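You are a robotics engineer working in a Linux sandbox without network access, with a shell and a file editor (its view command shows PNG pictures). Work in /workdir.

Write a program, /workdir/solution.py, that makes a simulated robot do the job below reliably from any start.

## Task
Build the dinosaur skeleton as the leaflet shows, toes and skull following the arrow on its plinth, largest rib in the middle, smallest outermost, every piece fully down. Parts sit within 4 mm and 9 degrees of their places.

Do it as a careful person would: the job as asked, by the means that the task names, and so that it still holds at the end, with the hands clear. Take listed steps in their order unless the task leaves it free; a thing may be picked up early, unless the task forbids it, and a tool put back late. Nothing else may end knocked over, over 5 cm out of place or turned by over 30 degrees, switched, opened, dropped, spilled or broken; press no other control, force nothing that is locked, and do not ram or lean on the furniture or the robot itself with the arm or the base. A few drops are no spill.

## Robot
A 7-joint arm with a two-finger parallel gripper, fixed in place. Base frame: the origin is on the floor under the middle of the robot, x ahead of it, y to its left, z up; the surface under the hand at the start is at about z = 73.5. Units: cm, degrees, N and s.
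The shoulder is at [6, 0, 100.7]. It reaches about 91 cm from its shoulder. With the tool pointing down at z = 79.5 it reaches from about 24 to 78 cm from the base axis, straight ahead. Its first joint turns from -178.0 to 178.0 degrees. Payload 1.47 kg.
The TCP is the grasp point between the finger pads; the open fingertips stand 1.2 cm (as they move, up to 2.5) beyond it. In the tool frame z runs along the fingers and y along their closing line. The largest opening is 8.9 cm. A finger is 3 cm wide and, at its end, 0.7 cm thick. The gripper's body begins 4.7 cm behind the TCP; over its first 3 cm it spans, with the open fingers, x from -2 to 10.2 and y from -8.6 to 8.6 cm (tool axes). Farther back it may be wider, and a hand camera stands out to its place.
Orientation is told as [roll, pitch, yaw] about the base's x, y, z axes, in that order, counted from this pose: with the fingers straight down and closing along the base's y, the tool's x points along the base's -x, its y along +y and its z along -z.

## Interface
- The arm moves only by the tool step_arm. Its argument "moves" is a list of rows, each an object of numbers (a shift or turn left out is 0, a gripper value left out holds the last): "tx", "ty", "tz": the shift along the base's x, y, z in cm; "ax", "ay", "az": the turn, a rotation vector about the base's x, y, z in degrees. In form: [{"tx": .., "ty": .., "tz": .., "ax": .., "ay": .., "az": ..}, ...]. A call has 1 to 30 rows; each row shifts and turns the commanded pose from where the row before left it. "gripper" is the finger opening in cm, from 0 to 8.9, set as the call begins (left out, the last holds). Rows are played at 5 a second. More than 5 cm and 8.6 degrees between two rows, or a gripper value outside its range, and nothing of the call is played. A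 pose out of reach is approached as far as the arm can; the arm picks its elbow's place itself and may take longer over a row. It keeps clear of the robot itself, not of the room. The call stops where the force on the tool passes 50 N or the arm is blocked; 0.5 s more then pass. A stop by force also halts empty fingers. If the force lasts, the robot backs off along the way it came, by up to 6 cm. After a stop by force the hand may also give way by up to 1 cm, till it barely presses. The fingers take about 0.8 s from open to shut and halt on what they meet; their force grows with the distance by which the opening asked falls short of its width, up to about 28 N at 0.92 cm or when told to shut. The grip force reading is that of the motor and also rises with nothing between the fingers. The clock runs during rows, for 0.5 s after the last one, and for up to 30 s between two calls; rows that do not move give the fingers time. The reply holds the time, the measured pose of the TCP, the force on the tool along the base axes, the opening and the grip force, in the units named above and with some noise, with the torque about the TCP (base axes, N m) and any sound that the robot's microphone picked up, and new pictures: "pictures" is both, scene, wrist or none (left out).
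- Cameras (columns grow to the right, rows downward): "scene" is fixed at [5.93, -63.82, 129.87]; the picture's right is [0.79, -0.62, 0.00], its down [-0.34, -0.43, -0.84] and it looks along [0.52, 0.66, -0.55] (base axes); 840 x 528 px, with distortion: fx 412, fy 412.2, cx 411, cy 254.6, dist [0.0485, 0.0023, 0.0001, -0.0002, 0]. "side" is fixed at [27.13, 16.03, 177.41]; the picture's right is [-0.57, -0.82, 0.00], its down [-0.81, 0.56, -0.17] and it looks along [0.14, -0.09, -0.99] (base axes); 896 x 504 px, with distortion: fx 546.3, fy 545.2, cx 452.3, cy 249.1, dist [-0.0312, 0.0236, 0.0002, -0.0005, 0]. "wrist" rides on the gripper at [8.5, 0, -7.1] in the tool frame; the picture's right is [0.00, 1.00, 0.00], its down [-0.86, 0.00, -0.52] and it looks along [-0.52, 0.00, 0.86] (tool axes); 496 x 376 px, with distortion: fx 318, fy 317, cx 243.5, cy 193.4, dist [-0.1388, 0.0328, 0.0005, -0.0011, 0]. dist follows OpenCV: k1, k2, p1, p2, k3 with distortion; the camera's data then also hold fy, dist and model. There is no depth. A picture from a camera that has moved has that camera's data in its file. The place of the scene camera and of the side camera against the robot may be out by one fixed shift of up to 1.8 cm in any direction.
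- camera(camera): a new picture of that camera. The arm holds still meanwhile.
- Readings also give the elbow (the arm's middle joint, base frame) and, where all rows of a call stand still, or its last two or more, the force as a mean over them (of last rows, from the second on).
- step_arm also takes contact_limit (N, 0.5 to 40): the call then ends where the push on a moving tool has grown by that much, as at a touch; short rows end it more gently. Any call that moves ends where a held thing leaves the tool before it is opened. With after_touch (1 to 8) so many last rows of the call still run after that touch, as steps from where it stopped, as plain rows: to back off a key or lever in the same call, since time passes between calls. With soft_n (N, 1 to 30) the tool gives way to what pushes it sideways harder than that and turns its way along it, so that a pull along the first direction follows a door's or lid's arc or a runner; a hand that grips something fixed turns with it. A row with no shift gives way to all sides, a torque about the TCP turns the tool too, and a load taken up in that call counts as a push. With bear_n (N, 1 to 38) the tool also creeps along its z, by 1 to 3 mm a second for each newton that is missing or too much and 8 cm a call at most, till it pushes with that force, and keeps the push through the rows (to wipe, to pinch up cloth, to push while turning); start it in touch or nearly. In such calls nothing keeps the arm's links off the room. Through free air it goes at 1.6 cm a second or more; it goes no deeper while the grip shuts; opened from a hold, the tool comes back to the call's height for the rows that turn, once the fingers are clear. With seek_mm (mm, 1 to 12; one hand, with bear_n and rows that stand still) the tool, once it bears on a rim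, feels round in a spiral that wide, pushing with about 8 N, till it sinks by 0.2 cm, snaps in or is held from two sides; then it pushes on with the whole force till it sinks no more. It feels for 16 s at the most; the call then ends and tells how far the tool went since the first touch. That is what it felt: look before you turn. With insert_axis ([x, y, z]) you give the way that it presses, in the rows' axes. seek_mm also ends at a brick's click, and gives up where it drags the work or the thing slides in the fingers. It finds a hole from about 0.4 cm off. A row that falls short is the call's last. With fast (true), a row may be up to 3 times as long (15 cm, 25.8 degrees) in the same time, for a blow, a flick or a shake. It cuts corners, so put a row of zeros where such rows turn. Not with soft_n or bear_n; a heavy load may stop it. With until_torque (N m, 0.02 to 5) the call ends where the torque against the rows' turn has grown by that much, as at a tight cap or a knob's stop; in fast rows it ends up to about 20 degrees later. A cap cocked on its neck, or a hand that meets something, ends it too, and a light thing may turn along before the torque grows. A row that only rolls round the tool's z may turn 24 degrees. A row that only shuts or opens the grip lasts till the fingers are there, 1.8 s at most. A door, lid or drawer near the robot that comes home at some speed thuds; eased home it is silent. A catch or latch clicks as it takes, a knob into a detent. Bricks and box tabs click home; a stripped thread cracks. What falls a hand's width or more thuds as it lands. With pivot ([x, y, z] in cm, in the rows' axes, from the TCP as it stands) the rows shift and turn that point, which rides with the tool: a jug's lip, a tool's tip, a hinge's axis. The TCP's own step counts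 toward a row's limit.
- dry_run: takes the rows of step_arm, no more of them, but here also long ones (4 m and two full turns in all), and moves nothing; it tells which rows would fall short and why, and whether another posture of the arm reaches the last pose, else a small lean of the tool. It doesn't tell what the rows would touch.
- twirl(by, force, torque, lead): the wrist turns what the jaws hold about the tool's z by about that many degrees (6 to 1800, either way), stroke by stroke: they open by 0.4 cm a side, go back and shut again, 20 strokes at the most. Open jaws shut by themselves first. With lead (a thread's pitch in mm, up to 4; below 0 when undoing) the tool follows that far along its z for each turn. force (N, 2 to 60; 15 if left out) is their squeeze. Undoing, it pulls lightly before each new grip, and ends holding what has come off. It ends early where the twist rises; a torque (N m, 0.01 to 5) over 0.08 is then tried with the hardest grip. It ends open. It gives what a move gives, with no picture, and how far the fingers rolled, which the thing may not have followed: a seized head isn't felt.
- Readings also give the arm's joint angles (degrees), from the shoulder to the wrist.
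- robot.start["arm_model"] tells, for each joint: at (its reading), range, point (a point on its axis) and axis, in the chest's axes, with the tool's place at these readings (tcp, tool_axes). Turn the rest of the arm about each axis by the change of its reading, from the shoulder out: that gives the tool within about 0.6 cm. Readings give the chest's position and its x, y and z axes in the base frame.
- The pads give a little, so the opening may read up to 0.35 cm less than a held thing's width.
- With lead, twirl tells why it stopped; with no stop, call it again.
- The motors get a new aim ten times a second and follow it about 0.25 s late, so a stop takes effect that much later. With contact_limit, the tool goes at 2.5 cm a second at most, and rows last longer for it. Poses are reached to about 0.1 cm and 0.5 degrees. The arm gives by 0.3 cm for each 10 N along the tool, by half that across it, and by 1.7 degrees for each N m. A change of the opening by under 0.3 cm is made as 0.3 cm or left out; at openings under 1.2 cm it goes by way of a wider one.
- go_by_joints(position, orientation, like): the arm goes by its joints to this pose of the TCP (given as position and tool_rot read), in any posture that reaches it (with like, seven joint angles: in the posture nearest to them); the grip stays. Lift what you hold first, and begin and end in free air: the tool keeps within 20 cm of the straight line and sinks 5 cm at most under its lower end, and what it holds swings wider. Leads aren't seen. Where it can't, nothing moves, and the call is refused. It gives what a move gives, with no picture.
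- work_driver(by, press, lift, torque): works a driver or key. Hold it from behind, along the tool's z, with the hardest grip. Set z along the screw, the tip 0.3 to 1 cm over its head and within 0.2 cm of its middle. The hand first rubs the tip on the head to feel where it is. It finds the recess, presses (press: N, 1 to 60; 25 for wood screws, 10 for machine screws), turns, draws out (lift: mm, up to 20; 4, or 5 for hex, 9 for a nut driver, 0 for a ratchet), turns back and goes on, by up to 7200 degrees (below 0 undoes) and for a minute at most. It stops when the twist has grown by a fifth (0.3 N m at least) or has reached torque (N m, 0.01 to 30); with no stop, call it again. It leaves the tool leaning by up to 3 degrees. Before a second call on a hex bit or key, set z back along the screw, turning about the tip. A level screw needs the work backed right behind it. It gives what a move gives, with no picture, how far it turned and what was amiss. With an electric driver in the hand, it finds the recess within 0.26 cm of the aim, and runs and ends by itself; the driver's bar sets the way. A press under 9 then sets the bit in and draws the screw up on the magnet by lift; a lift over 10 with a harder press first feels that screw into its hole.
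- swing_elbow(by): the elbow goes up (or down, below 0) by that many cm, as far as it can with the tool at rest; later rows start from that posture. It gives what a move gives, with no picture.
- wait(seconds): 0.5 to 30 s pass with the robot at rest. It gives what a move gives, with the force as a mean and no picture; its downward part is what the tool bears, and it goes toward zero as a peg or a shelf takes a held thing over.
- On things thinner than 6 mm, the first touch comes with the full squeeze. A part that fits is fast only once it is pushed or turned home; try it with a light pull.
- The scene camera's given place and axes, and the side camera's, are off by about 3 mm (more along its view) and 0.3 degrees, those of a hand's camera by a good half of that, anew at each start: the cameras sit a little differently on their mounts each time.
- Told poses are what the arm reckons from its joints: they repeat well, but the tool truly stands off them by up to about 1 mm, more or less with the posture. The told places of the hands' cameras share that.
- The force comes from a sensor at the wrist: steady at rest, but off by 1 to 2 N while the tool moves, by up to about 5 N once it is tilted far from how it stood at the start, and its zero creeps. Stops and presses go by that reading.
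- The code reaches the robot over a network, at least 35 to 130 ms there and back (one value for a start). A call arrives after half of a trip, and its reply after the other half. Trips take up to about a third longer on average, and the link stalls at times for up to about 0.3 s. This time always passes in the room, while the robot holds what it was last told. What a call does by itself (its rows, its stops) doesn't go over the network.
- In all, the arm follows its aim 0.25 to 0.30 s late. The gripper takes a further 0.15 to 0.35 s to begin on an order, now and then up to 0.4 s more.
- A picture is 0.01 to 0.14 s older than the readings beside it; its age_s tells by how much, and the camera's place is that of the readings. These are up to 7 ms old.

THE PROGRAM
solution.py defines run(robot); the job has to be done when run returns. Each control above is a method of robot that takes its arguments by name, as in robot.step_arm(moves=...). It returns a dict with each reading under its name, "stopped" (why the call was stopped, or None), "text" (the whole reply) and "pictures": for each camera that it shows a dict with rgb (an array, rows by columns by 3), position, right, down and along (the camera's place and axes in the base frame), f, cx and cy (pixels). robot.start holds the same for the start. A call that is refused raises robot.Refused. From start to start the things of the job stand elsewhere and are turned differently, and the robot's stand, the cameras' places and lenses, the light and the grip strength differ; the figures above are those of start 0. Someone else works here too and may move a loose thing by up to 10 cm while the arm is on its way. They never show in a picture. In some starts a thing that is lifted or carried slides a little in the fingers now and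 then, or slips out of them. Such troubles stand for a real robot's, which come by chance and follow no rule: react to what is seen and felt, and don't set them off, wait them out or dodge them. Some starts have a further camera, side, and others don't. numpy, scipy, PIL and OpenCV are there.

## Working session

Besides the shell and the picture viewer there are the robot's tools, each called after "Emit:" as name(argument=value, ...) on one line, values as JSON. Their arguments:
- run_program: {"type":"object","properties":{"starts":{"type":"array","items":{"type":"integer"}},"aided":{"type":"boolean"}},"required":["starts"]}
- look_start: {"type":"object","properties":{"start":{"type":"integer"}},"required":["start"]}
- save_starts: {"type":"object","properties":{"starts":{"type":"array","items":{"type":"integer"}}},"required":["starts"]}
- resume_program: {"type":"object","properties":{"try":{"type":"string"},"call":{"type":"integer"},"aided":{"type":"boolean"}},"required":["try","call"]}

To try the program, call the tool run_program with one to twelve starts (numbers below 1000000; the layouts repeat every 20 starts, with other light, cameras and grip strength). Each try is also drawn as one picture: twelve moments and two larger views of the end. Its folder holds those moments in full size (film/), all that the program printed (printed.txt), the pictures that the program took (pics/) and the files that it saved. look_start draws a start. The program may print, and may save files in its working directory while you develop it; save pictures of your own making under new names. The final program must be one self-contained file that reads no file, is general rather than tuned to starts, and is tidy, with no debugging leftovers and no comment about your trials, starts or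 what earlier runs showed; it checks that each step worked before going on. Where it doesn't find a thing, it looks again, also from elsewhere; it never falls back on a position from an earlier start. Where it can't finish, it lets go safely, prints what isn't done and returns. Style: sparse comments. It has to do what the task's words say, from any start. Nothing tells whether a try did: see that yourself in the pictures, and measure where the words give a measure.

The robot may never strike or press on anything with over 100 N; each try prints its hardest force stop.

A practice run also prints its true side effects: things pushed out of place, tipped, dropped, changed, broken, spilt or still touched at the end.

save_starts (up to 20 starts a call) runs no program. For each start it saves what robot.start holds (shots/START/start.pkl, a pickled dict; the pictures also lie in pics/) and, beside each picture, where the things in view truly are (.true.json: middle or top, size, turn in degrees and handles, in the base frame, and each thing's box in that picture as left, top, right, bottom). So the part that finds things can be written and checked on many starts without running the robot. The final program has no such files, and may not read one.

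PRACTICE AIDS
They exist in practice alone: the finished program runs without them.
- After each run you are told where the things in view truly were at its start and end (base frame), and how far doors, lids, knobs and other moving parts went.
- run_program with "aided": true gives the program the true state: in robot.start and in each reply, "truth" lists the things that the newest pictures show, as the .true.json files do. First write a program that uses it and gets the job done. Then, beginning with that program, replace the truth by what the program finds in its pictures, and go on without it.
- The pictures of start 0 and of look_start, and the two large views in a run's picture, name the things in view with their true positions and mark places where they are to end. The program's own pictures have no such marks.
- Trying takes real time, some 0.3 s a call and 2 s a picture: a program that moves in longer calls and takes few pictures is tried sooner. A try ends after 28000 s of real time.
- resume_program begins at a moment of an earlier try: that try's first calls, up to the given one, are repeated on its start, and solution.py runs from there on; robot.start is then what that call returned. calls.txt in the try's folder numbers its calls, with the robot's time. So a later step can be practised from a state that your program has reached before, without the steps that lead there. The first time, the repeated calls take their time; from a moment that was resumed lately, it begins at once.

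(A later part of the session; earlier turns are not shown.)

```bash
cd /workdir && sed -n 1380,1680p solution.py
```

```text
        above = self.lifted([goal])[0]
        self.travel(above, lead)
        arm.settle(above, UP, 0.3)
        floor = min(self.gaps(goal, hand_balls(round(arm.opening, 1)))[0] + 0.3, 1.5)
        arm.feel((goal[2, 3] - floor - arm.hand[2, 3]) * UP, 2.5)
        self.release(piece, 1.4)

    def shove(self, piece):
        if piece.base is not None:
            raise Trouble('there is no room for the fingers')
        arm, (start, shift) = self.arm, self.stroke(piece)
        outside = pose(*10 * self.way_out(start, hand_balls(0))[0]) @ start
        arm.grip(0)
        self.travel(outside)
        if not arm.follow([start], stride=0.5, contact_limit=4) or arm.feel(start[:3, 3] - arm.hand[:3, 3]) < 0.3:
            arm.feel(shift)
            arm.follow([start], stride=1)
        piece.lose()
        arm.follow([outside], stride=1)

    def hover(self, hand):
        """A pose near this one from which the held piece and its joint are both seen clear of other pieces."""
        piece, level = self.held, pose(*hand[:3, 3], yaw_of(hand))
        shifts = [(x, y) for x in (0, -3, 3, 6) for y in (0, -2, 2, -4, 4, -6.5, 6.5)]
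        hands = self.lifted([level @ pose(*shift) @ inv(level) @ hand for shift in shifts])
        corners = apply(piece.local, piece.shape.rings.mean(0)) - CAMERA
        tip = corners[np.argmax(corners[:, 0] / corners[:, 2])]
        sight = np.concatenate([CAMERA + np.outer(np.arange(1, 3.5, 0.03), tip - slide * hand[2, :3])
                                for slide in (-1, 0, 1, 3)])
        room = np.min([prism.distance(apply(inv(T) @ hands, sight)).min(1)
                       for prism, T in self.solids() if prism.colour >= WOOD], 0)
        cost = norm(hands[:, :3, 3] - hand[:3, 3], axis=1) / 20 - np.minimum(room, 0.8) + self.effort(hands) / 10
        if len(piece.supports) == 1:
            support = piece.supports[0]
            balls = np.r_[piece.balls(piece.local), [(-1.3, y, 0.3, 0.7) for y in (-self.arm.opening, self.arm.opening)]]
            rays = unit(apply(inv(hands) @ support.aim, self.joint(piece, support)) - CAMERA)
            cost -= np.minimum((norm(np.cross(balls[:, :3] - CAMERA, rays), axis=2) - balls[:, 3]).min(1), 0.6)
            cost += rays[:, 0, 0] > 0.5
        else:
            cost += [0.2 * (y == 0) for _, y in shifts]
        return hands[cost.argmin()]

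    @staticmethod
    def joint(piece, support):
        """The point of the support, in its own frame, on which the piece sits."""
        rim = support.shape.rim
        return rim[piece.shape.distance(apply(inv(piece.seat.pose) @ support.aim, rim)).argmin()]

    def slide_in_hand(self, view):
        """Measures, from where the held piece ends in the picture, how far it has slid down."""
        piece = self.held
        before, slides = piece.pose, np.arange(piece.overlap, -0.2, -0.05)
        corners = view.project(apply(before, piece.shape.rings.mean(0)) - slides[:, None, None] * UP)
        tips = corners[np.arange(len(slides)), corners[..., 1].argmin(1)]
        seen, behind = (sample(image, tips, HIDDEN, cv2.INTER_NEAREST)
                        for image in (view.colours(self.table_hue), cv2.dilate(view.draw(self.solids()), np.ones((5, 5)))))
        votes = np.where(behind < WOOD, (seen == WOOD) - 0.5, 0) * norm(np.gradient(tips, axis=0), axis=1)
        piece.put(raised(before, -slides[np.cumsum(votes - 0.06 * np.sign(slides)).argmin()]), self.arm)
        fit([view], piece, self.things, [0, 0.05, 0.3, 0, 0, 0], (4, 3))

    def true_seat(self, piece, turn, view):
        """The piece's place, allowing for how the pieces that bear it stand; None if the backbone has tipped."""
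        seat, points, shifts = piece.seat.pose @ turn, [], []
        for support in piece.supports:
            support.put(support.aim, self.plinth)
            slack = [0.1, 0.1, 0.1, 1.5, 0.5, 0.3] if support.supports else [0.05, 0.03, 0, 1.5, 0, 0.3]
            score = fit([view], support, self.things, slack, (10, 5, 3, 3), unseen=1.0)
            if score < 0.5 or not support.within(0.4, 4):
                support.put(support.aim, self.plinth)
                if piece.overhangs:
                    return None
            joint = self.joint(piece, support)
            points.append(apply(support.aim, joint)[0])
            shifts.append(apply(support.pose, joint)[0] - points[-1])
        if not points:
            return seat @ pose(-0.06)
        span = points[-1] - points[0]
        twist = np.degrees(np.cross(span, shifts[-1] - shifts[0])[2] / max(span @ span, 1))
        return nudged(seat, [*np.mean(shifts, 0)[:2], 0, 0, 0, twist])

    def lower_into(self, piece, seat, offsets):
        """Lowers the held piece into its joint, trying a little aside where it lands on the rim."""
        arm, depth = self.arm, piece.seat.depth
        goal = seat @ inv(piece.local)
        # Pushing on the tail or the neck would lever the backbone out, so those pieces drop the last bit.
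        least, margin = (depth / 4, 0.3) if piece.overhangs else (-0.3, 0.03)
        heights = np.arange(least, 1, 0.05)
        end = heights[np.argmax(self.gaps([raised(goal, h) for h in heights], hand_balls(2 * piece.shape.half)) > margin)]
        entry, lowest = raised(goal, depth + 0.8), piece.local[:3, 3] * (not piece.supports)
        if arm.follow([entry], stride=0.5, contact_limit=3) and arm.feel(entry[:3, 3] - arm.hand[:3, 3]):
            return False
        for x, y in offsets:
            aside = seat[:3, :3] @ [x, y, 0]
            for _ in range(4):
                arm.settle(pose(*aside) @ entry, lowest)
                if piece.overhangs:
                    return self.sinks_freely(piece, raised(arm.hand, goal[2, 3] - arm.hand[2, 3]), end)
                short = arm.feel((goal[2, 3] + end - arm.hand[2, 3]) * UP, piece.push)
                if end + short > depth + 0.45 or norm((arm.hand - entry)[:2, 3] - aside[:2]) > 0.5:
                    return False
                if short < 0.15 or end + short < min(0.5, 0.3 * depth):
                    return True
                entry, slope = raised(goal, end + short + 0.5), self.sideways_push()
                if norm(slope) < 0.5:
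                    break
                aside += 0.12 * unit(slope)
        return False

    def sideways_push(self):
        """Presses lightly on what the piece has landed on and lifts off; a bevelled rim pushes it towards the joint."""
        self.rise(-0.18)
        loaded = self.arm.force()
        self.rise(0.65)
        return (loaded - self.arm.force()) * [1, 1, 0]

    def sinks_freely(self, piece, goal, end):
        """Lowers the hand in small steps to that far above goal; tells whether the piece got past the joint's rim."""
        arm = self.arm
        unloaded = arm.force()
        for height in np.linspace(piece.seat.depth, end, 7):
            short = arm.feel(goal[:3, 3] + height * UP - arm.hand[:3, 3], piece.push)
            load = arm.force() - unloaded
            if short or load[2] > 0.7:
                return piece.name == 'skull' and height < 0.6
        return True

    def insert(self, piece, turn, lead):
        for offsets in GENTLE_TRIES if piece.overhangs else TRIES:
            for _ in range(3):
                self.travel(self.hover(raised(piece.seat.pose @ turn @ inv(piece.local), piece.seat.depth + 2.5)), lead)
                view, lead = self.look(), ()
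                if self.track(self.plinth, [view]):
                    break
            else:
                return False
            self.slide_in_hand(view)
            seat = self.true_seat(piece, turn, view)
            if seat is None:
                return False
            above = self.lifted([raised(seat @ inv(piece.local), piece.seat.depth + 2.5)])[0]
            self.arm.follow(self.route(self.arm.hand, above))
            if self.lower_into(piece, seat, offsets):
                self.release(piece, 0.8)
                piece.put(piece.seat.pose @ turn, self.plinth)
                return True
            lead = line(self.arm.hand, raised(self.arm.hand, 2.5), 0.7, 8)
        return False

    def judge(self, piece, views):
        """Measures a piece on the model, notes whether it is fully down and tells whether it was seen at all."""
        aim, tried = piece.aim, []
        for height in (0, 1):
            piece.put(raised(aim, height), self.plinth)
            tried.append((fit(views, piece, self.things, [0.1, 0.1, 0.5, 2, 2, 2], (8, 4, 3)) - height / 20, piece.pose))
            if tried[0][0] > 0.9:
                break
        score, T = max(tried, key=lambda t: t[0])
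        piece.put(T, self.plinth)
        piece.done = score > 0.55 and piece.seated
        if score <= 0.55:
            piece.put(aim, self.plinth)
        return score > 0.55

    def inspect(self, piece, count=2):
        for _ in range(3):
            views = self.look_at(piece, piece.aim, count)
            if self.track(self.plinth, views):
                break
        self.judge(piece, views)

    def press(self, piece):
        """Presses a piece that stands proud with the shut fingertips, over its joints and no lower than its place."""
        arm, rim = self.arm, piece.shape.rim
        for x in {'backbone': (-7, 7), 'cross bar': (-3.4, 3.4)}.get(piece.name, (0,)):
            top = piece.aim @ pose(x, 0, rim[abs(rim[:, 0] - x) < 0.7, 2].max())
            hands = np.array([top @ pose(yaw=yaw) for yaw in (-90, 90)])
            cost = np.where(self.gaps(raised(hands, 0.3), hand_balls(0), piece) > 0.1, self.effort(hands), np.inf)
            if np.isfinite(cost.min()):
                arm.grip(0)
                self.travel(raised(hands[cost.argmin()], 3))
                arm.feel(-3 * UP, piece.push)
                self.rise(3)

    def reseat(self, piece):
        """Lifts a piece that has jammed askew, with all that it bears, and lowers it straight back."""
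        aim = piece.aim
        piece.put(piece.pose)
        grip, turn = self.choose(piece)
        if turn is not None:
            self.take(piece, grip)
            self.arm.follow([raised(aim @ inv(piece.local), 0.6 * piece.seat.depth)], stride=0.2, turn=1)
            if not self.lower_into(piece, aim, TRIES[1]):
                self.arm.feel(-2 * UP)
            self.release(piece, 0.8)
        piece.put(aim, self.plinth)

    def move(self, piece):
        """Takes the piece and brings it to its seat, or to a rest from which that will be easier."""
        grip, turn = self.choose(piece)
        if grip is None:
            return self.shove(piece)
        place = self.parking(piece, grip) if turn is None else None
        if piece.base is None:
            self.handling(piece).distrust(grip, 1)
        lead = self.take(piece, grip)
        if turn is None:
            self.put_down(piece, place, lead)
            self.handling(piece).distrust(grip, -0.8)
        elif self.insert(piece, turn, lead):
            self.inspect(piece)
        else:
            self.rise(3)
            piece.put(raised(piece.pose, -1), self.arm)
            self.put_down(piece, self.parking(piece, grip))
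            for support in piece.supports:
                self.mend(support)

    def mend(self, piece):
        """Has a closer look at a piece that did not seem fully down, and sets it right if it is not."""
        self.inspect(piece, 3)
        for support in piece.supports if not piece.done else ():
            self.mend(support)
        if not piece.done:
            self.press(piece)
            self.inspect(piece, 3)
        if piece.name == 'backbone' and not piece.seated:
            self.reseat(piece)
            self.inspect(piece, 3)

    def let_go(self):
        """Lowers whatever is held till it touches, and opens the fingers."""
        piece = self.held
        if piece and self.arm.holding:
            with suppress(Trouble):
                self.arm.feel((self.table - self.arm.hand[2, 3]) * UP)
                self.release(piece, 1)
        if self.held:
            piece.lose()
            self.rise(3)

    def fit_piece(self, piece):
        laden = any(piece in other.supports and other.base is self.plinth for other in self.pieces)
        for _ in range(12):
            try:
                if piece.base is self.plinth and not piece.done:
                    self.mend(piece)
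                    if laden:
                        return
                if piece.done or not piece.supported:
                    return
                if piece.base is self.plinth:
                    piece.lose()
                if not (piece.known or self.find(piece)):
                    return
                if piece.base is None and piece.within(2 if laden else 0.3, 7):
                    piece.put(piece.pose, self.plinth)
                    piece.done = not laden
                else:
                    self.move(piece)
            except (Trouble, self.arm.robot.Refused) as trouble:
                print(f'Trouble with the {piece.name}: {trouble}.')
                if piece.base is None:
                    piece.lose()
                self.let_go()

    def review(self):
        """Looks at the whole model from all round and measures every piece on it."""
        placed = [piece for piece in self.pieces if piece.base is self.plinth]
        for _ in range(3):
            self.stand_back()
            views = self.look_round(apply(self.plinth.pose, [0, 0, 10]), 28, 5, *self.things)
            if self.track(self.plinth, views):
                break
        for piece in placed:
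            if not (self.judge(piece, views) or piece.supported):
                piece.lose()

    def build(self):
        self.calibrate()
        for _ in range(3):
            for piece in self.pieces:
                self.fit_piece(piece)
            self.review()
            if all(piece.done for piece in self.pieces):
                return


def run(robot):
    builder = Builder(robot)
    try:
        builder.build()
    except (Trouble, robot.Refused) as trouble:
        print('Stopped:', trouble)
    builder.let_go()
    builder.rise(max(1, builder.table + 30 - builder.arm.hand[2, 3]))
    missing = [piece.name for piece in builder.pieces if not piece.done]
    print('Not in place: ' + ', '.join(missing) if missing else 'The skeleton is complete.')
```

Emit:
run_program(starts=[600,601,602,603,604,605,606,607,608,609])

```text
start 600: the program ran to its end; ended at 887 s after 445 calls; force stops 0; side effects: none; picture: runs/044_start600/film.png
truly, at the start (base frame, cm): dinosaur plinth middle [39.3, 2.8, 74.5], turned 2.0 degrees; thin leg middle [33.6, 29.0, 78.8], turned -87.0 degrees; thin leg middle [40.6, 29.4, 78.8], turned -87.0 degrees; thick leg middle [47.6, 29.6, 78.8], turned -87.0 degrees; thick leg middle [54.6, 29.9, 78.8], turned -87.0 degrees; cross bar middle [55.3, -20.6, 75.6], turned -98.0 degrees; cross bar middle [54.4, -27.5, 75.6], turned -98.0 degrees; backbone middle [43.5, 37.8, 81.2], turned -177.0 degrees; small rib middle [35.6, -18.0, 77.6], turned -98.0 degrees; medium rib middle [33.8, -31.9, 78.1], turned -98.0 degrees; large rib middle [44.6, -26.2, 78.7], turned -98.0 degrees; medium rib middle [45.6, -19.3, 78.1], turned -98.0 degrees; small rib middle [34.7, -24.9, 77.6], turned -98.0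 degrees; tail bone middle [41.2, -32.8, 76.1], turned -98.0 degrees; tail bone middle [47.7, -33.7, 76.1], turned -98.0 degrees; skull middle [54.7, -34.0, 77.0], turned -98.0 degrees
truly, at the end (base frame, cm): dinosaur plinth middle [39.3, 2.8, 74.5], turned 2.0 degrees; thin leg middle [32.2, -0.8, 78.8], turned 2.0 degrees; thin leg middle [32.0, 6.0, 78.8], turned 2.0 degrees; thick leg middle [46.3, -0.4, 78.8], turned 1.0 degrees; thick leg middle [46.1, 6.4, 78.8], turned 1.0 degrees; cross bar middle [32.3, 2.6, 82.6], turned 1.0 degrees; cross bar middle [46.3, 3.0, 82.6], turned 2.0 degrees; backbone middle [40.8, 2.9, 86.4], turned 1.0 degrees; small rib middle [34.7, 2.7, 84.2], turned 1.0 degrees; medium rib middle [41.6, 2.9, 83.6], turned 1.0 degrees; large rib middle [39.3, 2.8, 83.1], turned 1.0 degrees; medium rib middle [37.0, 2.8, 83.6], turned 2.0 degrees; small rib middle [43.9, 3.0, 84.2], turned 2.0 degrees; tail bone middle [52.0, 3.2, 83.0], turned 1.0 degrees; tail bone middle [49.3, 3.1, 84.2], turned 2.0 degrees; skull middle [24.6, 2.5, 92.7], turned 1.0 degrees
The skeleton is complete.

start 601: the program ran to its end; ended at 1070 s after 554 calls; force stops 0; side effects: none; picture: runs/044_start601/film.png
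truly, at the start (base frame, cm): dinosaur plinth middle [28.5, 43.8, 74.5], turned 170.0 degrees; thin leg middle [7.4, 51.1, 78.8], turned -48.0 degrees; thin leg middle [12.6, 55.8, 78.8], turned -48.0 degrees; thick leg middle [17.9, 60.4, 78.8], turned -48.0 degrees; thick leg middle [23.0, 65.1, 78.8], turned -48.0 degrees; cross bar middle [58.0, 31.9, 75.6], turned -47.0 degrees; cross bar middle [62.8, 26.7, 75.6], turned -47.0 degrees; backbone middle [9.4, 64.1, 81.2], turned -138.0 degrees; small rib middle [43.5, 18.4, 77.6], turned -47.0 degrees; medium rib middle [53.0, 8.1, 78.1], turned -47.0 degrees; large rib middle [55.6, 20.1, 78.7], turned -47.0 degrees; medium rib middle [50.8, 25.2, 78.1], turned -47.0 degrees; small rib middle [48.3, 13.3, 77.6], turned -47.0 degrees; tail bone middle [58.5, 13.2, 76.1], turned -47.0 degrees; tail bone middle [63.3, 17.6, 76.1], turned -47.0 degrees; skull middle [68.0, 22.9, 77.0], turned -47.0 degrees
truly, at the end (base frame, cm): dinosaur plinth middle [28.5, 43.8, 74.5], turned 170.0 degrees; thin leg middle [36.1, 45.9, 78.8], turned 170.0 degrees; thin leg middle [35.0, 39.2, 78.8], turned 170.0 degrees; thick leg middle [22.2, 48.3, 78.8], turned 170.0 degrees; thick leg middle [21.1, 41.6, 78.8], turned 170.0 degrees; cross bar middle [35.4, 42.6, 82.6], turned -10.0 degrees; cross bar middle [21.6, 44.9, 82.6], turned -9.0 degrees; backbone middle [27.0, 44.0, 86.4], turned 171.0 degrees; small rib middle [33.1, 43.0, 84.2], turned 171.0 degrees; medium rib middle [26.2, 44.1, 83.6], turned -9.0 degrees; large rib middle [28.5, 43.8, 83.1], turned -9.0 degrees; medium rib middle [30.8, 43.4, 83.6], turned -10.0 degrees; small rib middle [24.0, 44.5, 84.2], turned -10.0 degrees; tail bone middle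 [15.9, 45.8, 83.0], turned -9.0 degrees; tail bone middle [18.6, 45.4, 84.2], turned -10.0 degrees; skull middle [43.0, 41.4, 92.7], turned 171.0 degrees
Trouble with the small rib: it slipped out of the fingers.
Trouble with the tail bone: it slipped out of the fingers.
The skeleton is complete.

start 602: the program ran to its end; ended at 924 s after 484 calls; force stops 0; side effects: none; picture: runs/044_start602/film.png
truly, at the start (base frame, cm): dinosaur plinth middle [42.7, -0.3, 74.5], turned 24.0 degrees; thin leg middle [27.6, 26.8, 78.8], turned -81.0 degrees; thin leg middle [34.5, 27.9, 78.8], turned -81.0 degrees; thick leg middle [41.4, 28.9, 78.8], turned -81.0 degrees; thick leg middle [48.3, 30.0, 78.8], turned -81.0 degrees; cross bar middle [48.8, -19.1, 75.6], turned -85.0 degrees; cross bar middle [49.3, -26.1, 75.6], turned -85.0 degrees; backbone middle [36.4, 36.7, 81.2], turned -171.0 degrees; small rib middle [29.0, -20.8, 77.6], turned -85.0 degrees; medium rib middle [30.2, -34.7, 78.1], turned -85.0 degrees; large rib middle [39.6, -26.9, 78.7], turned -85.0 degrees; medium rib middle [39.0, -20.0, 78.1], turned -85.0 degrees; small rib middle [29.6, -27.8, 77.6], turned -85.0 degrees; tail bone middle [37.7, -34.1, 76.1], turned -85.0 degrees; tail bone middle [44.1, -33.6, 76.1], turned -85.0 degrees; skull middle [51.1, -32.4, 77.0], turned -85.0 degrees
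truly, at the end (base frame, cm): dinosaur plinth middle [42.7, -0.3, 74.5], turned 24.0 degrees; thin leg middle [37.5, -6.3, 78.8], turned 24.0 degrees; thin leg middle [34.8, -0.1, 78.8], turned 24.0 degrees; thick leg middle [50.5, -0.7, 78.8], turned 23.0 degrees; thick leg middle [47.7, 5.6, 78.8], turned 23.0 degrees; cross bar middle [36.3, -3.1, 82.6], turned -157.0 degrees; cross bar middle [49.1, 2.5, 82.6], turned -156.0 degrees; backbone middle [44.1, 0.3, 86.4], turned 23.0 degrees; small rib middle [38.5, -2.2, 84.2], turned -156.0 degrees; medium rib middle [44.8, 0.6, 83.6], turned 23.0 degrees; large rib middle [42.7, -0.3, 83.1], turned -157.0 degrees; medium rib middle [40.7, -1.2, 83.6], turned -157.0 degrees; small rib middle [47.0, 1.5, 84.2], turned 23.0 degrees; tail bone middle [54.5, 4.7, 83.0], turned 23.0 degrees; tail bone middle [51.9, 3.6, 84.2], turned 23.0 degrees; skull middle [29.3, -6.1, 92.7], turned 23.0 degrees
The skeleton is complete.

start 603: the program ran to its end; ended at 900 s after 499 calls; force stops 0; side effects: none; picture: runs/044_start603/film.png
truly, at the start (base frame, cm): dinosaur plinth middle [45.5, 7.1, 74.5], turned -37.0 degrees; thin leg middle [32.9, 30.9, 78.8], turned -98.0 degrees; thin leg middle [39.9, 30.0, 78.8], turned -98.0 degrees; thick leg middle [46.8, 28.9, 78.8], turned -98.0 degrees; thick leg middle [53.7, 27.9, 78.8], turned -98.0 degrees; cross bar middle [53.5, -20.1, 75.6], turned -92.0 degrees; cross bar middle [53.2, -27.1, 75.6], turned -92.0 degrees; backbone middle [44.3, 37.7, 81.2], turned 172.0 degrees; small rib middle [33.7, -19.4, 77.6], turned -92.0 degrees; medium rib middle [33.2, -33.4, 78.1], turned -92.0 degrees; large rib middle [43.4, -26.8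, 78.7], turned -92.0 degrees; medium rib middle [43.7, -19.8, 78.1], turned -92.0 degrees; small rib middle [33.4, -26.4, 77.6], turned -92.0 degrees; tail bone middle [40.7, -33.6, 76.1], turned -92.0 degrees; tail bone middle [47.2, -33.9, 76.1], turned -92.0 degrees; skull middle [54.2, -33.5, 77.0], turned -92.0 degrees
truly, at the end (base frame, cm): dinosaur plinth middle [45.5, 7.1, 74.5], turned -37.0 degrees; thin leg middle [37.7, 8.7, 78.8], turned -37.0 degrees; thin leg middle [41.7, 14.1, 78.8], turned -37.0 degrees; thick leg middle [49.0, 0.2, 78.8], turned -37.0 degrees; thick leg middle [53.1, 5.7, 78.8], turned -37.0 degrees; cross bar middle [39.8, 11.3, 82.6], turned -37.0 degrees; cross bar middle [51.1, 2.9, 82.6], turned -37.0 degrees; backbone middle [46.6, 6.2, 86.4], turned -37.0 degrees; small rib middle [41.8, 9.9, 84.2], turned -37.0 degrees; medium rib middle [47.3, 5.8, 83.6], turned -37.0 degrees; large rib middle [45.5, 7.1, 83.1], turned -37.0 degrees; medium rib middle [43.6, 8.5, 83.6], turned -37.0 degrees; small rib middle [49.2, 4.4, 84.2], turned -37.0 degrees; tail bone middle [55.7, -0.5, 83.0], turned -36.0 degrees; tail bone middle [53.5, 1.2, 84.2], turned -37.0 degrees; skull middle [33.7, 15.8, 92.7], turned -37.0 degrees
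The skeleton is complete.

start 604: the program ran to its end; ended at 832 s after 436 calls; force stops 0; side effects: none; picture: runs/044_start604/film.png
truly, at the start (base frame, cm): dinosaur plinth middle [40.2, 35.5, 74.5], turned -85.0 degrees; thin leg middle [7.4, 44.5, 78.8], turned -46.0 degrees; thin leg middle [12.4, 49.4, 78.8], turned -46.0 degrees; thick leg middle [17.6, 54.1, 78.8], turned -46.0 degrees; thick leg middle [22.6, 59.0, 78.8], turned -46.0 degrees; cross bar middle [60.1, 24.8, 75.6], turned -52.0 degrees; cross bar middle [64.4, 19.3, 75.6], turned -52.0 degrees; backbone middle [9.1, 57.7, 81.2], turned -136.0 degrees; small rib middle [44.6, 12.5, 77.6], turned -52.0 degrees; medium rib middle [53.3, 1.5, 78.1], turned -52.0 degrees; large rib middle [56.8, 13.2, 78.7], turned -52.0 degrees; medium rib middle [52.4, 18.7, 78.1], turned -52.0 degrees; small rib middle [48.9, 7.0, 77.6], turned -52.0 degrees; tail bone middle [59.2, 6.2, 76.1], turned -52.0 degrees; tail bone middle [64.2, 10.2, 76.1], turned -52.0 degrees; skull middle [69.3, 15.1, 77.0], turned -52.0 degrees
truly, at the end (base frame, cm): dinosaur plinth middle [40.2, 35.5, 74.5], turned -85.0 degrees; thin leg middle [36.2, 42.4, 78.8], turned -85.0 degrees; thin leg middle [43.0, 43.0, 78.8], turned -85.0 degrees; thick leg middle [37.5, 28.3, 78.8], turned -85.0 degrees; thick leg middle [44.2, 28.9, 78.8], turned -85.0 degrees; cross bar middle [39.7, 42.5, 82.6], turned -85.0 degrees; cross bar middle [40.9, 28.6, 82.6], turned -85.0 degrees; backbone middle [40.4, 34.1, 86.4], turned -85.0 degrees; small rib middle [39.9, 40.1, 84.2], turned -85.0 degrees; medium rib middle [40.5, 33.2, 83.6], turned -85.0 degrees; large rib middle [40.3,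 35.5, 83.1], turned -85.0 degrees; medium rib middle [40.1, 37.8, 83.6], turned -84.0 degrees; small rib middle [40.7, 30.9, 84.2], turned -85.0 degrees; tail bone middle [41.4, 22.8, 83.0], turned -85.0 degrees; tail bone middle [41.2, 25.6, 84.2], turned -84.0 degrees; skull middle [39.0, 50.1, 92.7], turned -85.0 degrees
The skeleton is complete.

start 605: the program ran to its end; ended at 966 s after 507 calls; force stops 0; side effects: none; picture: runs/044_start605/film.png
truly, at the start (base frame, cm): dinosaur plinth middle [35.7, 26.3, 74.5], turned 117.0 degrees; thin leg middle [11.4, 42.7, 78.8], turned -53.0 degrees; thin leg middle [17.0, 46.9, 78.8], turned -53.0 degrees; thick leg middle [22.6, 51.0, 78.8], turned -53.0 degrees; thick leg middle [28.2, 55.2, 78.8], turned -53.0 degrees; cross bar middle [63.3, 19.6, 75.6], turned -50.0 degrees; cross bar middle [67.8, 14.2, 75.6], turned -50.0 degrees; backbone middle [14.6, 55.5, 81.2], turned -143.0 degrees; small rib middle [48.1, 6.9, 77.6], turned -50.0 degrees; medium rib middle [57.1, -3.9, 78.1], turned -50.0 degrees; large rib middle [60.3, 7.9, 78.7], turned -50.0 degrees; medium rib middle [55.8, 13.3, 78.1], turned -50.0 degrees; small rib middle [52.6, 1.5, 77.6], turned -50.0 degrees; tail bone middle [62.8, 1.0, 76.1], turned -50.0 degrees; tail bone middle [67.8, 5.1, 76.1], turned -50.0 degrees; skull middle [72.8, 10.1, 77.0], turned -50.0 degrees
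truly, at the end (base frame, cm): dinosaur plinth middle [35.7, 26.3, 74.5], turned 117.0 degrees; thin leg middle [42.0, 21.5, 78.8], turned 117.0 degrees; thin leg middle [35.9, 18.4, 78.8], turned 117.0 degrees; thick leg middle [35.5, 34.1, 78.8], turned 117.0 degrees; thick leg middle [29.4, 30.9, 78.8], turned 117.0 degrees; cross bar middle [38.8, 20.1, 82.6], turned -63.0 degrees; cross bar middle [32.4, 32.6, 82.6], turned -63.0 degrees; backbone middle [35.0, 27.7, 86.4], turned 117.0 degrees; small rib middle [37.7, 22.3, 84.2], turned -63.0 degrees; medium rib middle [34.6, 28.4, 83.6], turned -62.0 degrees; large rib middle [35.7, 26.4, 83.1], turned -63.0 degrees; medium rib middle [36.7, 24.4, 83.6], turned -63.0 degrees; small rib middle [33.5, 30.5, 84.2], turned -61.0 degrees; tail bone middle [29.7, 37.8, 83.0], turned -63.0 degrees; tail bone middle [31.0, 35.2, 84.2], turned -63.0 degrees; skull middle [42.3, 13.3, 92.7], turned 117.0 degrees
The skeleton is complete.

start 606: the program ran to its end; ended at 916 s after 474 calls; force stops 0; side effects: none; picture: runs/044_start606/film.png
truly, at the start (base frame, cm): dinosaur plinth middle [38.7, 36.2, 74.5], turned 158.0 degrees; thin leg middle [12.5, 50.6, 78.8], turned -47.0 degrees; thin leg middle [17.6, 55.3, 78.8], turned -47.0 degrees; thick leg middle [22.8, 59.9, 78.8], turned -47.0 degrees; thick leg middle [28.0, 64.7, 78.8], turned -47.0 degrees; cross bar middle [63.0, 27.7, 75.6], turned -52.0 degrees; cross bar middle [67.4, 22.2, 75.6], turned -52.0 degrees; backbone middle [14.4, 63.6, 81.2], turned -137.0 degrees; small rib middle [47.5, 15.5, 77.6], turned -52.0 degrees; medium rib middle [56.1, 4.4, 78.1], turned -52.0 degrees; large rib middle [59.7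, 16.1, 78.7], turned -52.0 degrees; medium rib middle [55.3, 21.6, 78.1], turned -52.0 degrees; small rib middle [51.8, 9.9, 77.6], turned -52.0 degrees; tail bone middle [62.0, 9.1, 76.1], turned -52.0 degrees; tail bone middle [67.1, 13.1, 76.1], turned -52.0 degrees; skull middle [72.2, 17.9, 77.0], turned -52.0 degrees
truly, at the end (base frame, cm): dinosaur plinth middle [38.7, 36.2, 74.5], turned 158.0 degrees; thin leg middle [46.6, 36.6, 78.8], turned 158.0 degrees; thin leg middle [44.0, 30.3, 78.8], turned 158.0 degrees; thick leg middle [33.6, 42.1, 78.8], turned 158.0 degrees; thick leg middle [31.0, 35.7, 78.8], turned 158.0 degrees; cross bar middle [45.2, 33.6, 82.6], turned -23.0 degrees; cross bar middle [32.2, 38.9, 82.6], turned -23.0 degrees; backbone middle [37.3, 36.8, 86.4], turned 157.0 degrees; small rib middle [43.0, 34.5, 84.2], turned -22.0 degrees; medium rib middle [36.6, 37.2, 83.6], turned -22.0 degrees; large rib middle [38.7, 36.2, 83.1], turned -22.0 degrees; medium rib middle [40.8, 35.3, 83.6], turned -23.0 degrees; small rib middle [34.5, 38.0, 84.2], turned -23.0 degrees; tail bone middle [26.9, 41.2, 83.0], turned -23.0 degrees; tail bone middle [29.5, 40.1, 84.2], turned -23.0 degrees; skull middle [52.2, 30.7, 92.8], turned 157.0 degrees
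Trouble with the thick leg: it slipped out of the fingers.
The skeleton is complete.

start 607: the program ran to its end; ended at 863 s after 456 calls; force stops 0; side effects: none; picture: runs/044_start607/film.png
truly, at the start (base frame, cm): dinosaur plinth middle [35.0, 46.2, 74.5], turned -146.0 degrees; thin leg middle [14.7, 52.7, 78.8], turned -36.0 degrees; thin leg middle [18.8, 58.4, 78.8], turned -36.0 degrees; thick leg middle [23.0, 64.0, 78.8], turned -36.0 degrees; thick leg middle [27.1, 69.7, 78.8], turned -36.0 degrees; cross bar middle [62.7, 35.4, 75.6], turned -43.0 degrees; cross bar middle [67.9, 30.7, 75.6], turned -43.0 degrees; backbone middle [14.0, 66.0, 81.2], turned -126.0 degrees; small rib middle [49.3, 20.8, 77.6], turned -43.0 degrees; medium rib middle [59.6, 11.4, 78.1], turned -43.0 degrees; large rib middle [61.3, 23.5, 78.7], turned -43.0 degrees; medium rib middle [56.1, 28.2, 78.1], turned -43.0 degrees; small rib middle [54.5, 16.1, 77.6], turned -43.0 degrees; tail bone middle [64.7, 16.9, 76.1], turned -43.0 degrees; tail bone middle [69.1, 21.7, 76.1], turned -43.0 degrees; skull middle [73.4, 27.3, 77.0], turned -43.0 degrees
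truly, at the end (base frame, cm): dinosaur plinth middle [35.0, 46.2, 74.5], turned -146.0 degrees; thin leg middle [39.0, 53.0, 78.8], turned -146.0 degrees; thin leg middle [42.9, 47.4, 78.8], turned -146.0 degrees; thick leg middle [27.4, 45.1, 78.8], turned -146.0 degrees; thick leg middle [31.2, 39.4, 78.8], turned -146.0 degrees; cross bar middle [40.8, 50.1, 82.6], turned 34.0 degrees; cross bar middle [29.3, 42.2, 82.6], turned 34.0 degrees; backbone middle [33.8, 45.3, 86.4], turned -146.0 degrees; small rib middle [38.9, 48.8, 84.2], turned 34.0 degrees; medium rib middle [33.1, 44.9, 83.6], turned 34.0 degrees; large rib middle [35.1, 46.2, 83.1], turned 34.0 degrees; medium rib middle [36.9, 47.5, 83.6], turned 34.0 degrees; small rib middle [31.3, 43.5, 84.2], turned 35.0 degrees; tail bone middle [24.5, 38.9, 83.0], turned 34.0 degrees; tail bone middle [26.8, 40.5, 84.2], turned 34.0 degrees; skull middle [47.2, 54.4, 92.7], turned -146.0 degrees
The skeleton is complete.

start 608: the program ran to its end; ended at 2520 s after 1098 calls; force stops 0; side effects: dino rib on the floor; picture: runs/044_start608/film.png
truly, at the start (base frame, cm): dinosaur plinth middle [32.4, 35.8, 74.5], turned -10.0 degrees; thin leg middle [8.3, 48.5, 78.8], turned -44.0 degrees; thin leg middle [13.1, 53.5, 78.8], turned -44.0 degrees; thick leg middle [18.1, 58.5, 78.8], turned -44.0 degrees; thick leg middle [22.9, 63.5, 78.8], turned -44.0 degrees; cross bar middle [55.8, 26.7, 75.6], turned -50.0 degrees; cross bar middle [60.3, 21.3, 75.6], turned -50.0 degrees; backbone middle [9.4, 61.6, 81.2], turned -134.0 degrees; small rib middle [40.6, 14.1, 77.6], turned -50.0 degrees; medium rib middle [49.5, 3.3, 78.1], turned -50.0 degrees; large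 rib middle [52.8, 15.0, 78.7], turned -50.0 degrees; medium rib middle [48.3, 20.4, 78.1], turned -50.0 degrees; small rib middle [45.1, 8.7, 77.6], turned -50.0 degrees; tail bone middle [55.3, 8.1, 76.1], turned -50.0 degrees; tail bone middle [60.3, 12.2, 76.1], turned -50.0 degrees; skull middle [65.3, 17.2, 77.0], turned -50.0 degrees
truly, at the end (base frame, cm): dinosaur plinth middle [32.4, 35.8, 74.5], turned -10.0 degrees; thin leg middle [24.7, 33.8, 78.8], turned -11.0 degrees; thin leg middle [26.0, 40.5, 78.8], turned -11.0 degrees; thick leg middle [38.6, 31.2, 78.8], turned -10.0 degrees; thick leg middle [39.9, 37.9, 78.8], turned -11.0 degrees; cross bar middle [25.5, 37.1, 82.6], turned -10.0 degrees; cross bar middle [39.3, 34.6, 82.6], turned -10.0 degrees; backbone middle [33.9, 35.6, 86.4], turned -11.0 degrees; small rib middle [27.9, 36.7, 84.2], turned -10.0 degrees; medium rib middle [34.7, 35.5, 83.6], turned -11.0 degrees; large rib middle [26.1, 12.5, 0.2], turned 75.0 degrees; medium rib middle [30.2, 36.3, 83.6], turned -11.0 degrees; small rib middle [37.0, 35.0, 84.2], turned -11.0 degrees; tail bone middle [45.0, 33.5, 83.0], turned -10.0 degrees; tail bone middle [42.3, 34.0, 84.2], turned -11.0 degrees; skull middle [18.0, 38.6, 92.7], turned -11.0 degrees
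Trouble with the large rib: it slipped out of the fingers.
Not in place: large rib

start 609: the program ran to its end; ended at 940 s after 502 calls; force stops 0; side effects: none; picture: runs/044_start609/film.png
truly, at the start (base frame, cm): dinosaur plinth middle [37.5, 4.3, 74.5], turned -122.0 degrees; thin leg middle [32.9, 24.0, 78.8], turned -84.0 degrees; thin leg middle [39.9, 24.8, 78.8], turned -84.0 degrees; thick leg middle [46.8, 25.4, 78.8], turned -84.0 degrees; thick leg middle [53.8, 26.2, 78.8], turned -84.0 degrees; cross bar middle [52.9, -25.0, 75.6], turned -92.0 degrees; cross bar middle [52.6, -32.0, 75.6], turned -92.0 degrees; backbone middle [42.2, 33.4, 81.2], turned -174.0 degrees; small rib middle [33.1, -24.2, 77.6], turned -92.0 degrees; medium rib middle [32.5, -38.2, 78.1], turned -92.0 degrees; large rib middle [42.8, -31.6, 78.7], turned -92.0 degrees; medium rib middle [43.1, -24.6, 78.1], turned -92.0 degrees; small rib middle [32.8, -31.2, 77.6], turned -92.0 degrees; tail bone middle [40.0, -38.5, 76.1], turned -92.0 degrees; tail bone middle [46.5, -38.8, 76.1], turned -92.0 degrees; skull middle [53.5, -38.4, 77.0], turned -92.0 degrees
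truly, at the end (base frame, cm): dinosaur plinth middle [37.5, 4.3, 74.5], turned -122.0 degrees; thin leg middle [38.4, 12.2, 78.8], turned -122.0 degrees; thin leg middle [44.2, 8.7, 78.8], turned -122.0 degrees; thick leg middle [31.0, 0.2, 78.8], turned -122.0 degrees; thick leg middle [36.8, -3.4, 78.8], turned -122.0 degrees; cross bar middle [41.2, 10.3, 82.6], turned -122.0 degrees; cross bar middle [33.9, -1.7, 82.6], turned -122.0 degrees; backbone middle [36.8, 3.0, 86.4], turned -122.0 degrees; small rib middle [39.9, 8.2, 84.2], turned -122.0 degrees; medium rib middle [36.4, 2.3, 83.6], turned -122.0 degrees; large rib middle [37.5, 4.3, 83.1], turned -122.0 degrees; medium rib middle [38.7, 6.2, 83.6], turned -121.0 degrees; small rib middle [35.1, 0.4, 84.2], turned -121.0 degrees; tail bone middle [30.8, -6.6, 83.0], turned -122.0 degrees; tail bone middle [32.3, -4.2, 84.2], turned -122.0 degrees; skull middle [45.3, 16.8, 92.7], turned -122.0 degrees
The skeleton is complete.
```

View /workdir/runs/044_start608/film.png

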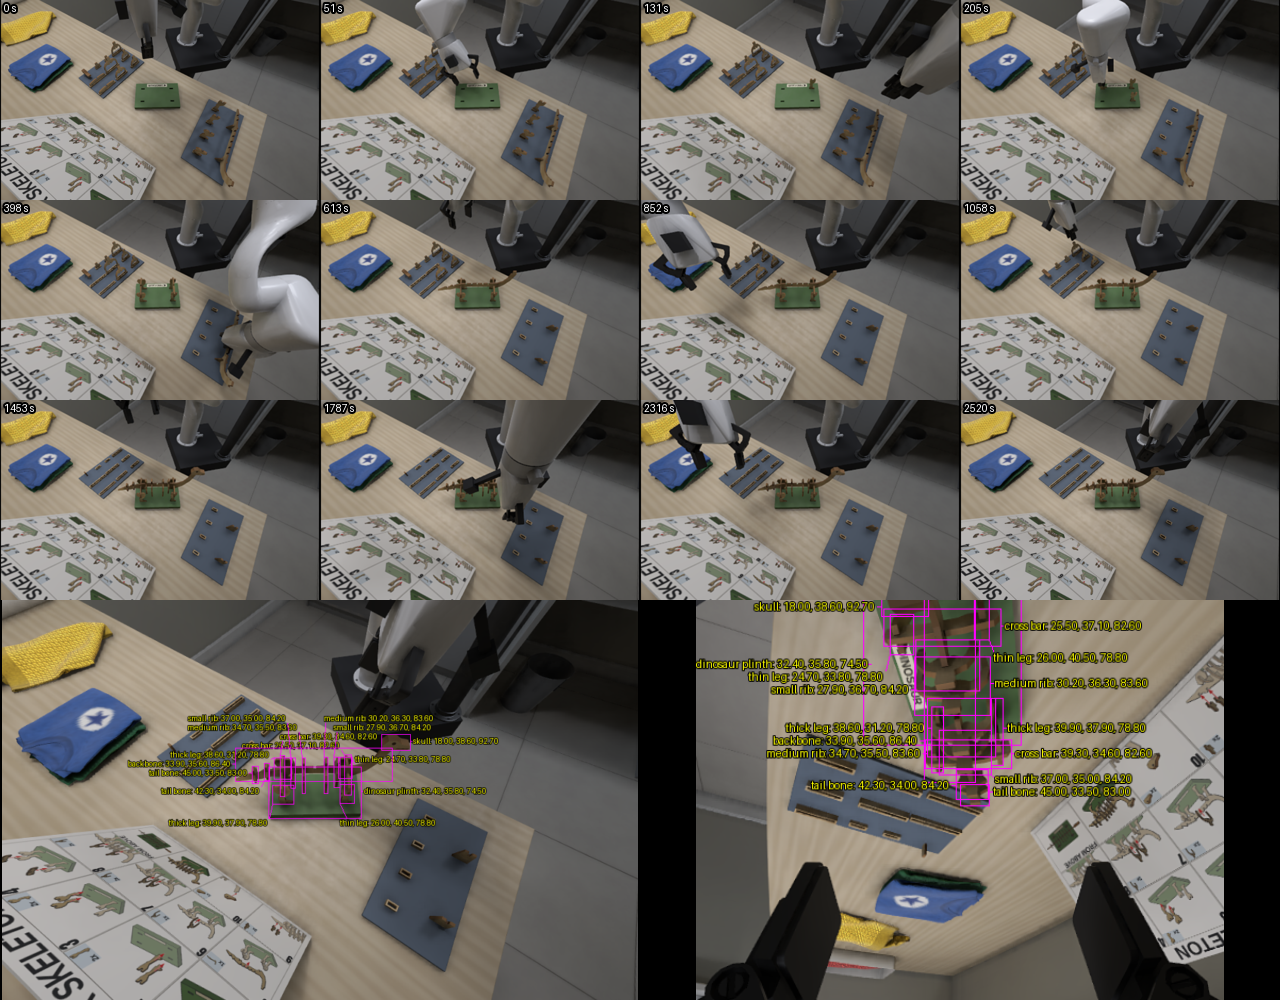

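```bash
cd /workdir && ls runs/044_start608 runs/044_start608/film && ls runs/044_start608/pics | wc -l && head -5 runs/044_start608/calls.txt | cut -c1-300 && grep -n -i "left the\|thud\|slip" runs/044_start608/calls.txt | cut -c1-400 | head; cat /tmp/chk/m.py
```

```text
runs/044_start608:
calls.txt
film
film.png
pics
printed.txt
solution.py

runs/044_start608/film:
00_0s.png
01_51s.png
02_131s.png
03_205s.png
04_398s.png
05_613s.png
06_852s.png
07_1058s.png
08_1453s.png
09_1787s.png
10_2316s.png
11_2520s.png
644
1 1.7 s step_arm
2 5.2 s go_by_joints
3 6.0 s step_arm
4 7.9 s go_by_joints
5 8.8 s step_arm
import numpy as np
D = {
400:"39.3 2.8 2;32.2 -0.9 2;32.0 5.9 2;46.4 -0.4 2;46.1 6.4 2;32.3 2.5 2;46.3 3.0 1;40.8 2.8 2;34.7 2.6 2;41.6 2.8 2;39.3 2.7 2;37.0 2.7 2;43.9 2.8 2;52.1 3.1 1;49.3 3.0 2;24.7 2.2 2",
401:"28.5 43.8 170;36.1 46.0 170;35.0 39.3 170;22.2 48.3 171;21.0 41.6 171;35.4 42.7 -10;21.6 45.0 -10;27.0 44.1 171;33.0 43.1 -9;26.2 44.2 -9;28.5 43.9 -9;30.7 43.5 -9;23.9 44.6 -9;15.8 45.9 -9;18.6 45.5 -9;42.9 41.5 171",
402:"42.7 -0.3 24;37.5 -6.3 24;34.8 -0.1 24;50.5 -0.7 23;47.7 5.6 23;36.3 -3.1 -156;49.1 2.5 -156;44.1 0.3 23;38.5 -2.1 -156;44.8 0.6 23;42.7 -0.3 -157;40.6 -1.2 -157;47.0 1.5 23;54.5 4.7 24;51.9 3.6 24;29.3 -6.1 23",
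403:"45.5 7.1 -37;37.7 8.7 -37;41.8 14.2 -37;49.0 0.3 -37;53.1 5.7 -37;39.9 11.3 -37;51.1 3.0 -37;46.7 6.3 -37;41.8 9.9 -37;47.3 5.8 -37;45.5 7.2 -37;43.6 8.5 -37;49.2 4.4 -37;55.7 -0.5 -37;53.5 1.2 -37;33.7 15.9 -37",
404:"40.2 35.5 -85;36.2 42.4 -85;43.0 43.0 -85;37.5 28.3 -85;44.2 28.9 -85;39.6 42.5 -85;40.8 28.6 -85;40.4 34.1 -85;39.8 40.1 -85;40.4 33.3 -86;40.2 35.6 -85;40.0 37.8 -85;40.6 31.0 -85;41.3 22.8 -86;41.1 25.6 -85;38.9 50.2 -85",
405:"35.7 26.3 117;42.0 21.5 117;36.0 18.4 117;35.5 34.1 117;29.5 31.0 117;38.9 20.2 -63;32.5 32.6 -63;35.0 27.7 117;37.8 22.3 -63;34.6 28.4 -62;35.7 26.4 -63;36.7 24.4 -63;33.6 30.5 -63;29.8 37.8 -63;31.1 35.2 -63;42.4 13.4 117",
406:"38.7 36.3 158;46.7 36.6 158;44.1 30.4 158;33.6 42.1 158;31.0 35.8 158;45.2 33.6 -22;32.3 38.9 -22;37.3 36.8 158;43.0 34.5 -22;36.6 37.1 -22;38.7 36.3 -23;40.9 35.4 -23;34.5 38.0 -23;26.9 41.2 -23;29.5 40.1 -22;52.2 30.7 158",
407:"35.0 46.2 -146;39.0 53.0 -146;42.9 47.4 -146;27.3 45.1 -146;31.1 39.4 -146;40.8 50.1 35;29.2 42.3 34;33.7 45.3 -146;38.8 48.7 34;33.1 44.9 34;35.0 46.2 34;36.8 47.5 34;31.1 43.6 34;24.4 39.0 34;26.7 40.6 34;47.0 54.3 -146",
408:"32.4 35.8 -10;24.7 33.8 -10;26.0 40.5 -10;38.6 31.2 -10;39.9 37.9 -11;25.6 37.1 -11;39.3 34.5 -11;33.9 35.5 -11;27.9 36.6 -12;34.7 35.4 -11;32.4 35.8 -10;30.2 36.2 -10;36.9 34.9 -10;45.0 33.5 -11;42.3 34.0 -11;18.0 38.5 -10",
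409:"37.5 4.3 -122;38.4 12.2 -121;44.2 8.7 -122;31.0 0.2 -121;36.8 -3.4 -122;41.2 10.3 -121;33.8 -1.6 -122;36.7 3.1 -122;39.9 8.2 -122;36.3 2.4 -122;37.5 4.3 -122;38.7 6.3 -122;35.1 0.4 -122;30.8 -6.5 -121;32.3 -4.1 -122;45.2 16.8 -122",
410:"39.4 38.0 95;43.4 31.2 95;36.6 30.6 95;42.2 45.2 95;35.4 44.7 95;40.0 31.0 -85;38.8 45.0 -85;39.3 39.5 95;39.8 33.4 -85;39.2 40.3 -85;39.4 38.0 -85;39.6 35.7 -85;39.0 42.6 -85;38.3 50.8 -85;38.5 48.0 -85;40.7 23.4 95",
411:"32.4 -7.4 136;40.0 -10.0 136;35.2 -14.8 136;29.8 -0.1 136;25.1 -5.0 136;37.4 -12.3 -45;27.4 -2.5 -44;31.4 -6.4 136;35.7 -10.6 -45;30.8 -5.8 -44;32.4 -7.4 -44;34.1 -9.0 -45;29.1 -4.2 -44;23.2 1.5 -43;25.2 -0.5 -43;43.0 -17.6 136",
412:"30.0 34.8 -127;31.6 42.6 -127;37.0 38.6 -127;23.1 31.3 -127;28.6 27.2 -127;34.2 40.5 53;25.9 29.2 53;29.2 33.7 -127;32.8 38.5 53;28.7 33.0 54;30.0 34.9 53;31.4 36.7 53;27.3 31.1 54;22.4 24.6 53;24.1 26.8 53;38.8 46.6 -127",
413:"35.4 37.8 -113;35.1 45.8 -113;41.4 43.1 -113;29.6 32.8 -113;35.8 30.1 -113;38.2 44.2 -113;32.7 31.4 -113;34.9 36.4 -113;37.3 42.0 -113;34.6 35.7 67;35.5 37.8 -113;36.4 39.9 -113;33.6 33.6 68;30.4 26.1 -113;31.5 28.6 -114;41.2 51.3 -113",
414:"41.3 -9.2 -7;33.7 -11.7 -7;34.5 -5.0 -7;47.8 -13.3 -6;48.5 -6.6 -6;34.3 -8.4 -7;48.2 -10.0 -7;42.7 -9.3 -7;36.7 -8.6 -7;43.5 -9.4 -7;41.2 -9.2 -6;39.0 -8.9 -6;45.8 -9.6 -7;54.0 -10.6 -6;51.2 -10.3 -7;26.7 -7.4 -7",
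415:"27.0 37.9 51;25.2 30.1 51;19.9 34.3 52;34.0 41.2 51;28.7 45.4 52;22.7 32.3 51;31.3 43.3 51;27.9 39.0 51;24.1 34.2 51;28.4 39.6 51;27.0 37.8 51;25.6 36.1 51;29.9 41.4 51;35.0 47.8 51;33.2 45.7 51;17.9 26.4 52",
416:"45.5 4.9 -93;42.5 12.2 -93;49.3 11.9 -93;41.8 -1.9 -93;48.6 -2.2 -93;45.9 11.9 -93;45.2 -2.1 -93;45.5 3.4 -92;45.7 9.5 -93;45.4 2.6 -92;45.5 4.9 -93;45.6 7.1 -93;45.4 0.2 -93;45.0 -7.9 -93;45.1 -5.1 -93;46.2 19.5 -92",
417:"42.0 27.2 111;47.8 21.7 111;41.4 19.3 111;42.8 35.0 111;36.4 32.5 111;44.5 20.7 -69;39.6 33.8 -69;41.5 28.7 111;43.7 22.9 -69;41.3 29.4 -69;42.1 27.2 -69;42.9 25.1 -69;40.5 31.5 -69;37.5 39.2 -68;38.5 36.6 -69;47.3 13.6 111",
418:"41.6 46.9 171;49.3 49.1 171;48.2 42.4 171;35.3 51.4 171;34.2 44.7 171;48.5 45.8 -9;34.7 48.0 -9;40.1 47.1 171;46.2 46.2 -10;39.3 47.3 -9;41.6 46.9 -9;43.9 46.5 -9;37.1 47.6 -9;29.0 48.9 -8;31.7 48.5 -10;56.1 44.6 171",
419:"45.1 -0.4 -8;37.6 -2.8 -8;38.4 3.9 -7;51.6 -4.7 -8;52.5 2.1 -8;38.2 0.6 -8;52.1 -1.3 -7;46.6 -0.5 -8;40.6 0.3 -7;47.4 -0.6 -8;45.1 -0.3 -8;42.9 0.0 -7;49.7 -0.9 -9;57.8 -2.0 -7;55.0 -1.7 -8;30.6 1.7 -8",
}
ref = np.array([(-7.2,-3.4),(-7.2,3.4),(6.95,-3.4),(6.95,3.4),(-7,0),(7,0),(1.5,0),(-4.6,0),(2.3,0),(0,0),(-2.3,0),(4.6,0),(12.8,0),(10,0),(-14.6,0)])
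sym = np.array([360]*4+[180]*2+[360]+[180]*7+[360])
for s, t in D.items():
    a = np.array([r.split() for r in t.split(';')], float)
    y = np.radians(a[0,2]); R = np.array([[np.cos(y),-np.sin(y)],[np.sin(y),np.cos(y)]])
    e = np.linalg.norm((a[1:,:2]-a[0,:2])@R - ref, axis=1)
    d = abs((a[1:,2]-a[0,2]+sym/2)%sym-sym/2)
    print(s, 'worst offset mm %.1f'%(10*e.max()), 'worst turn', d.max())
```

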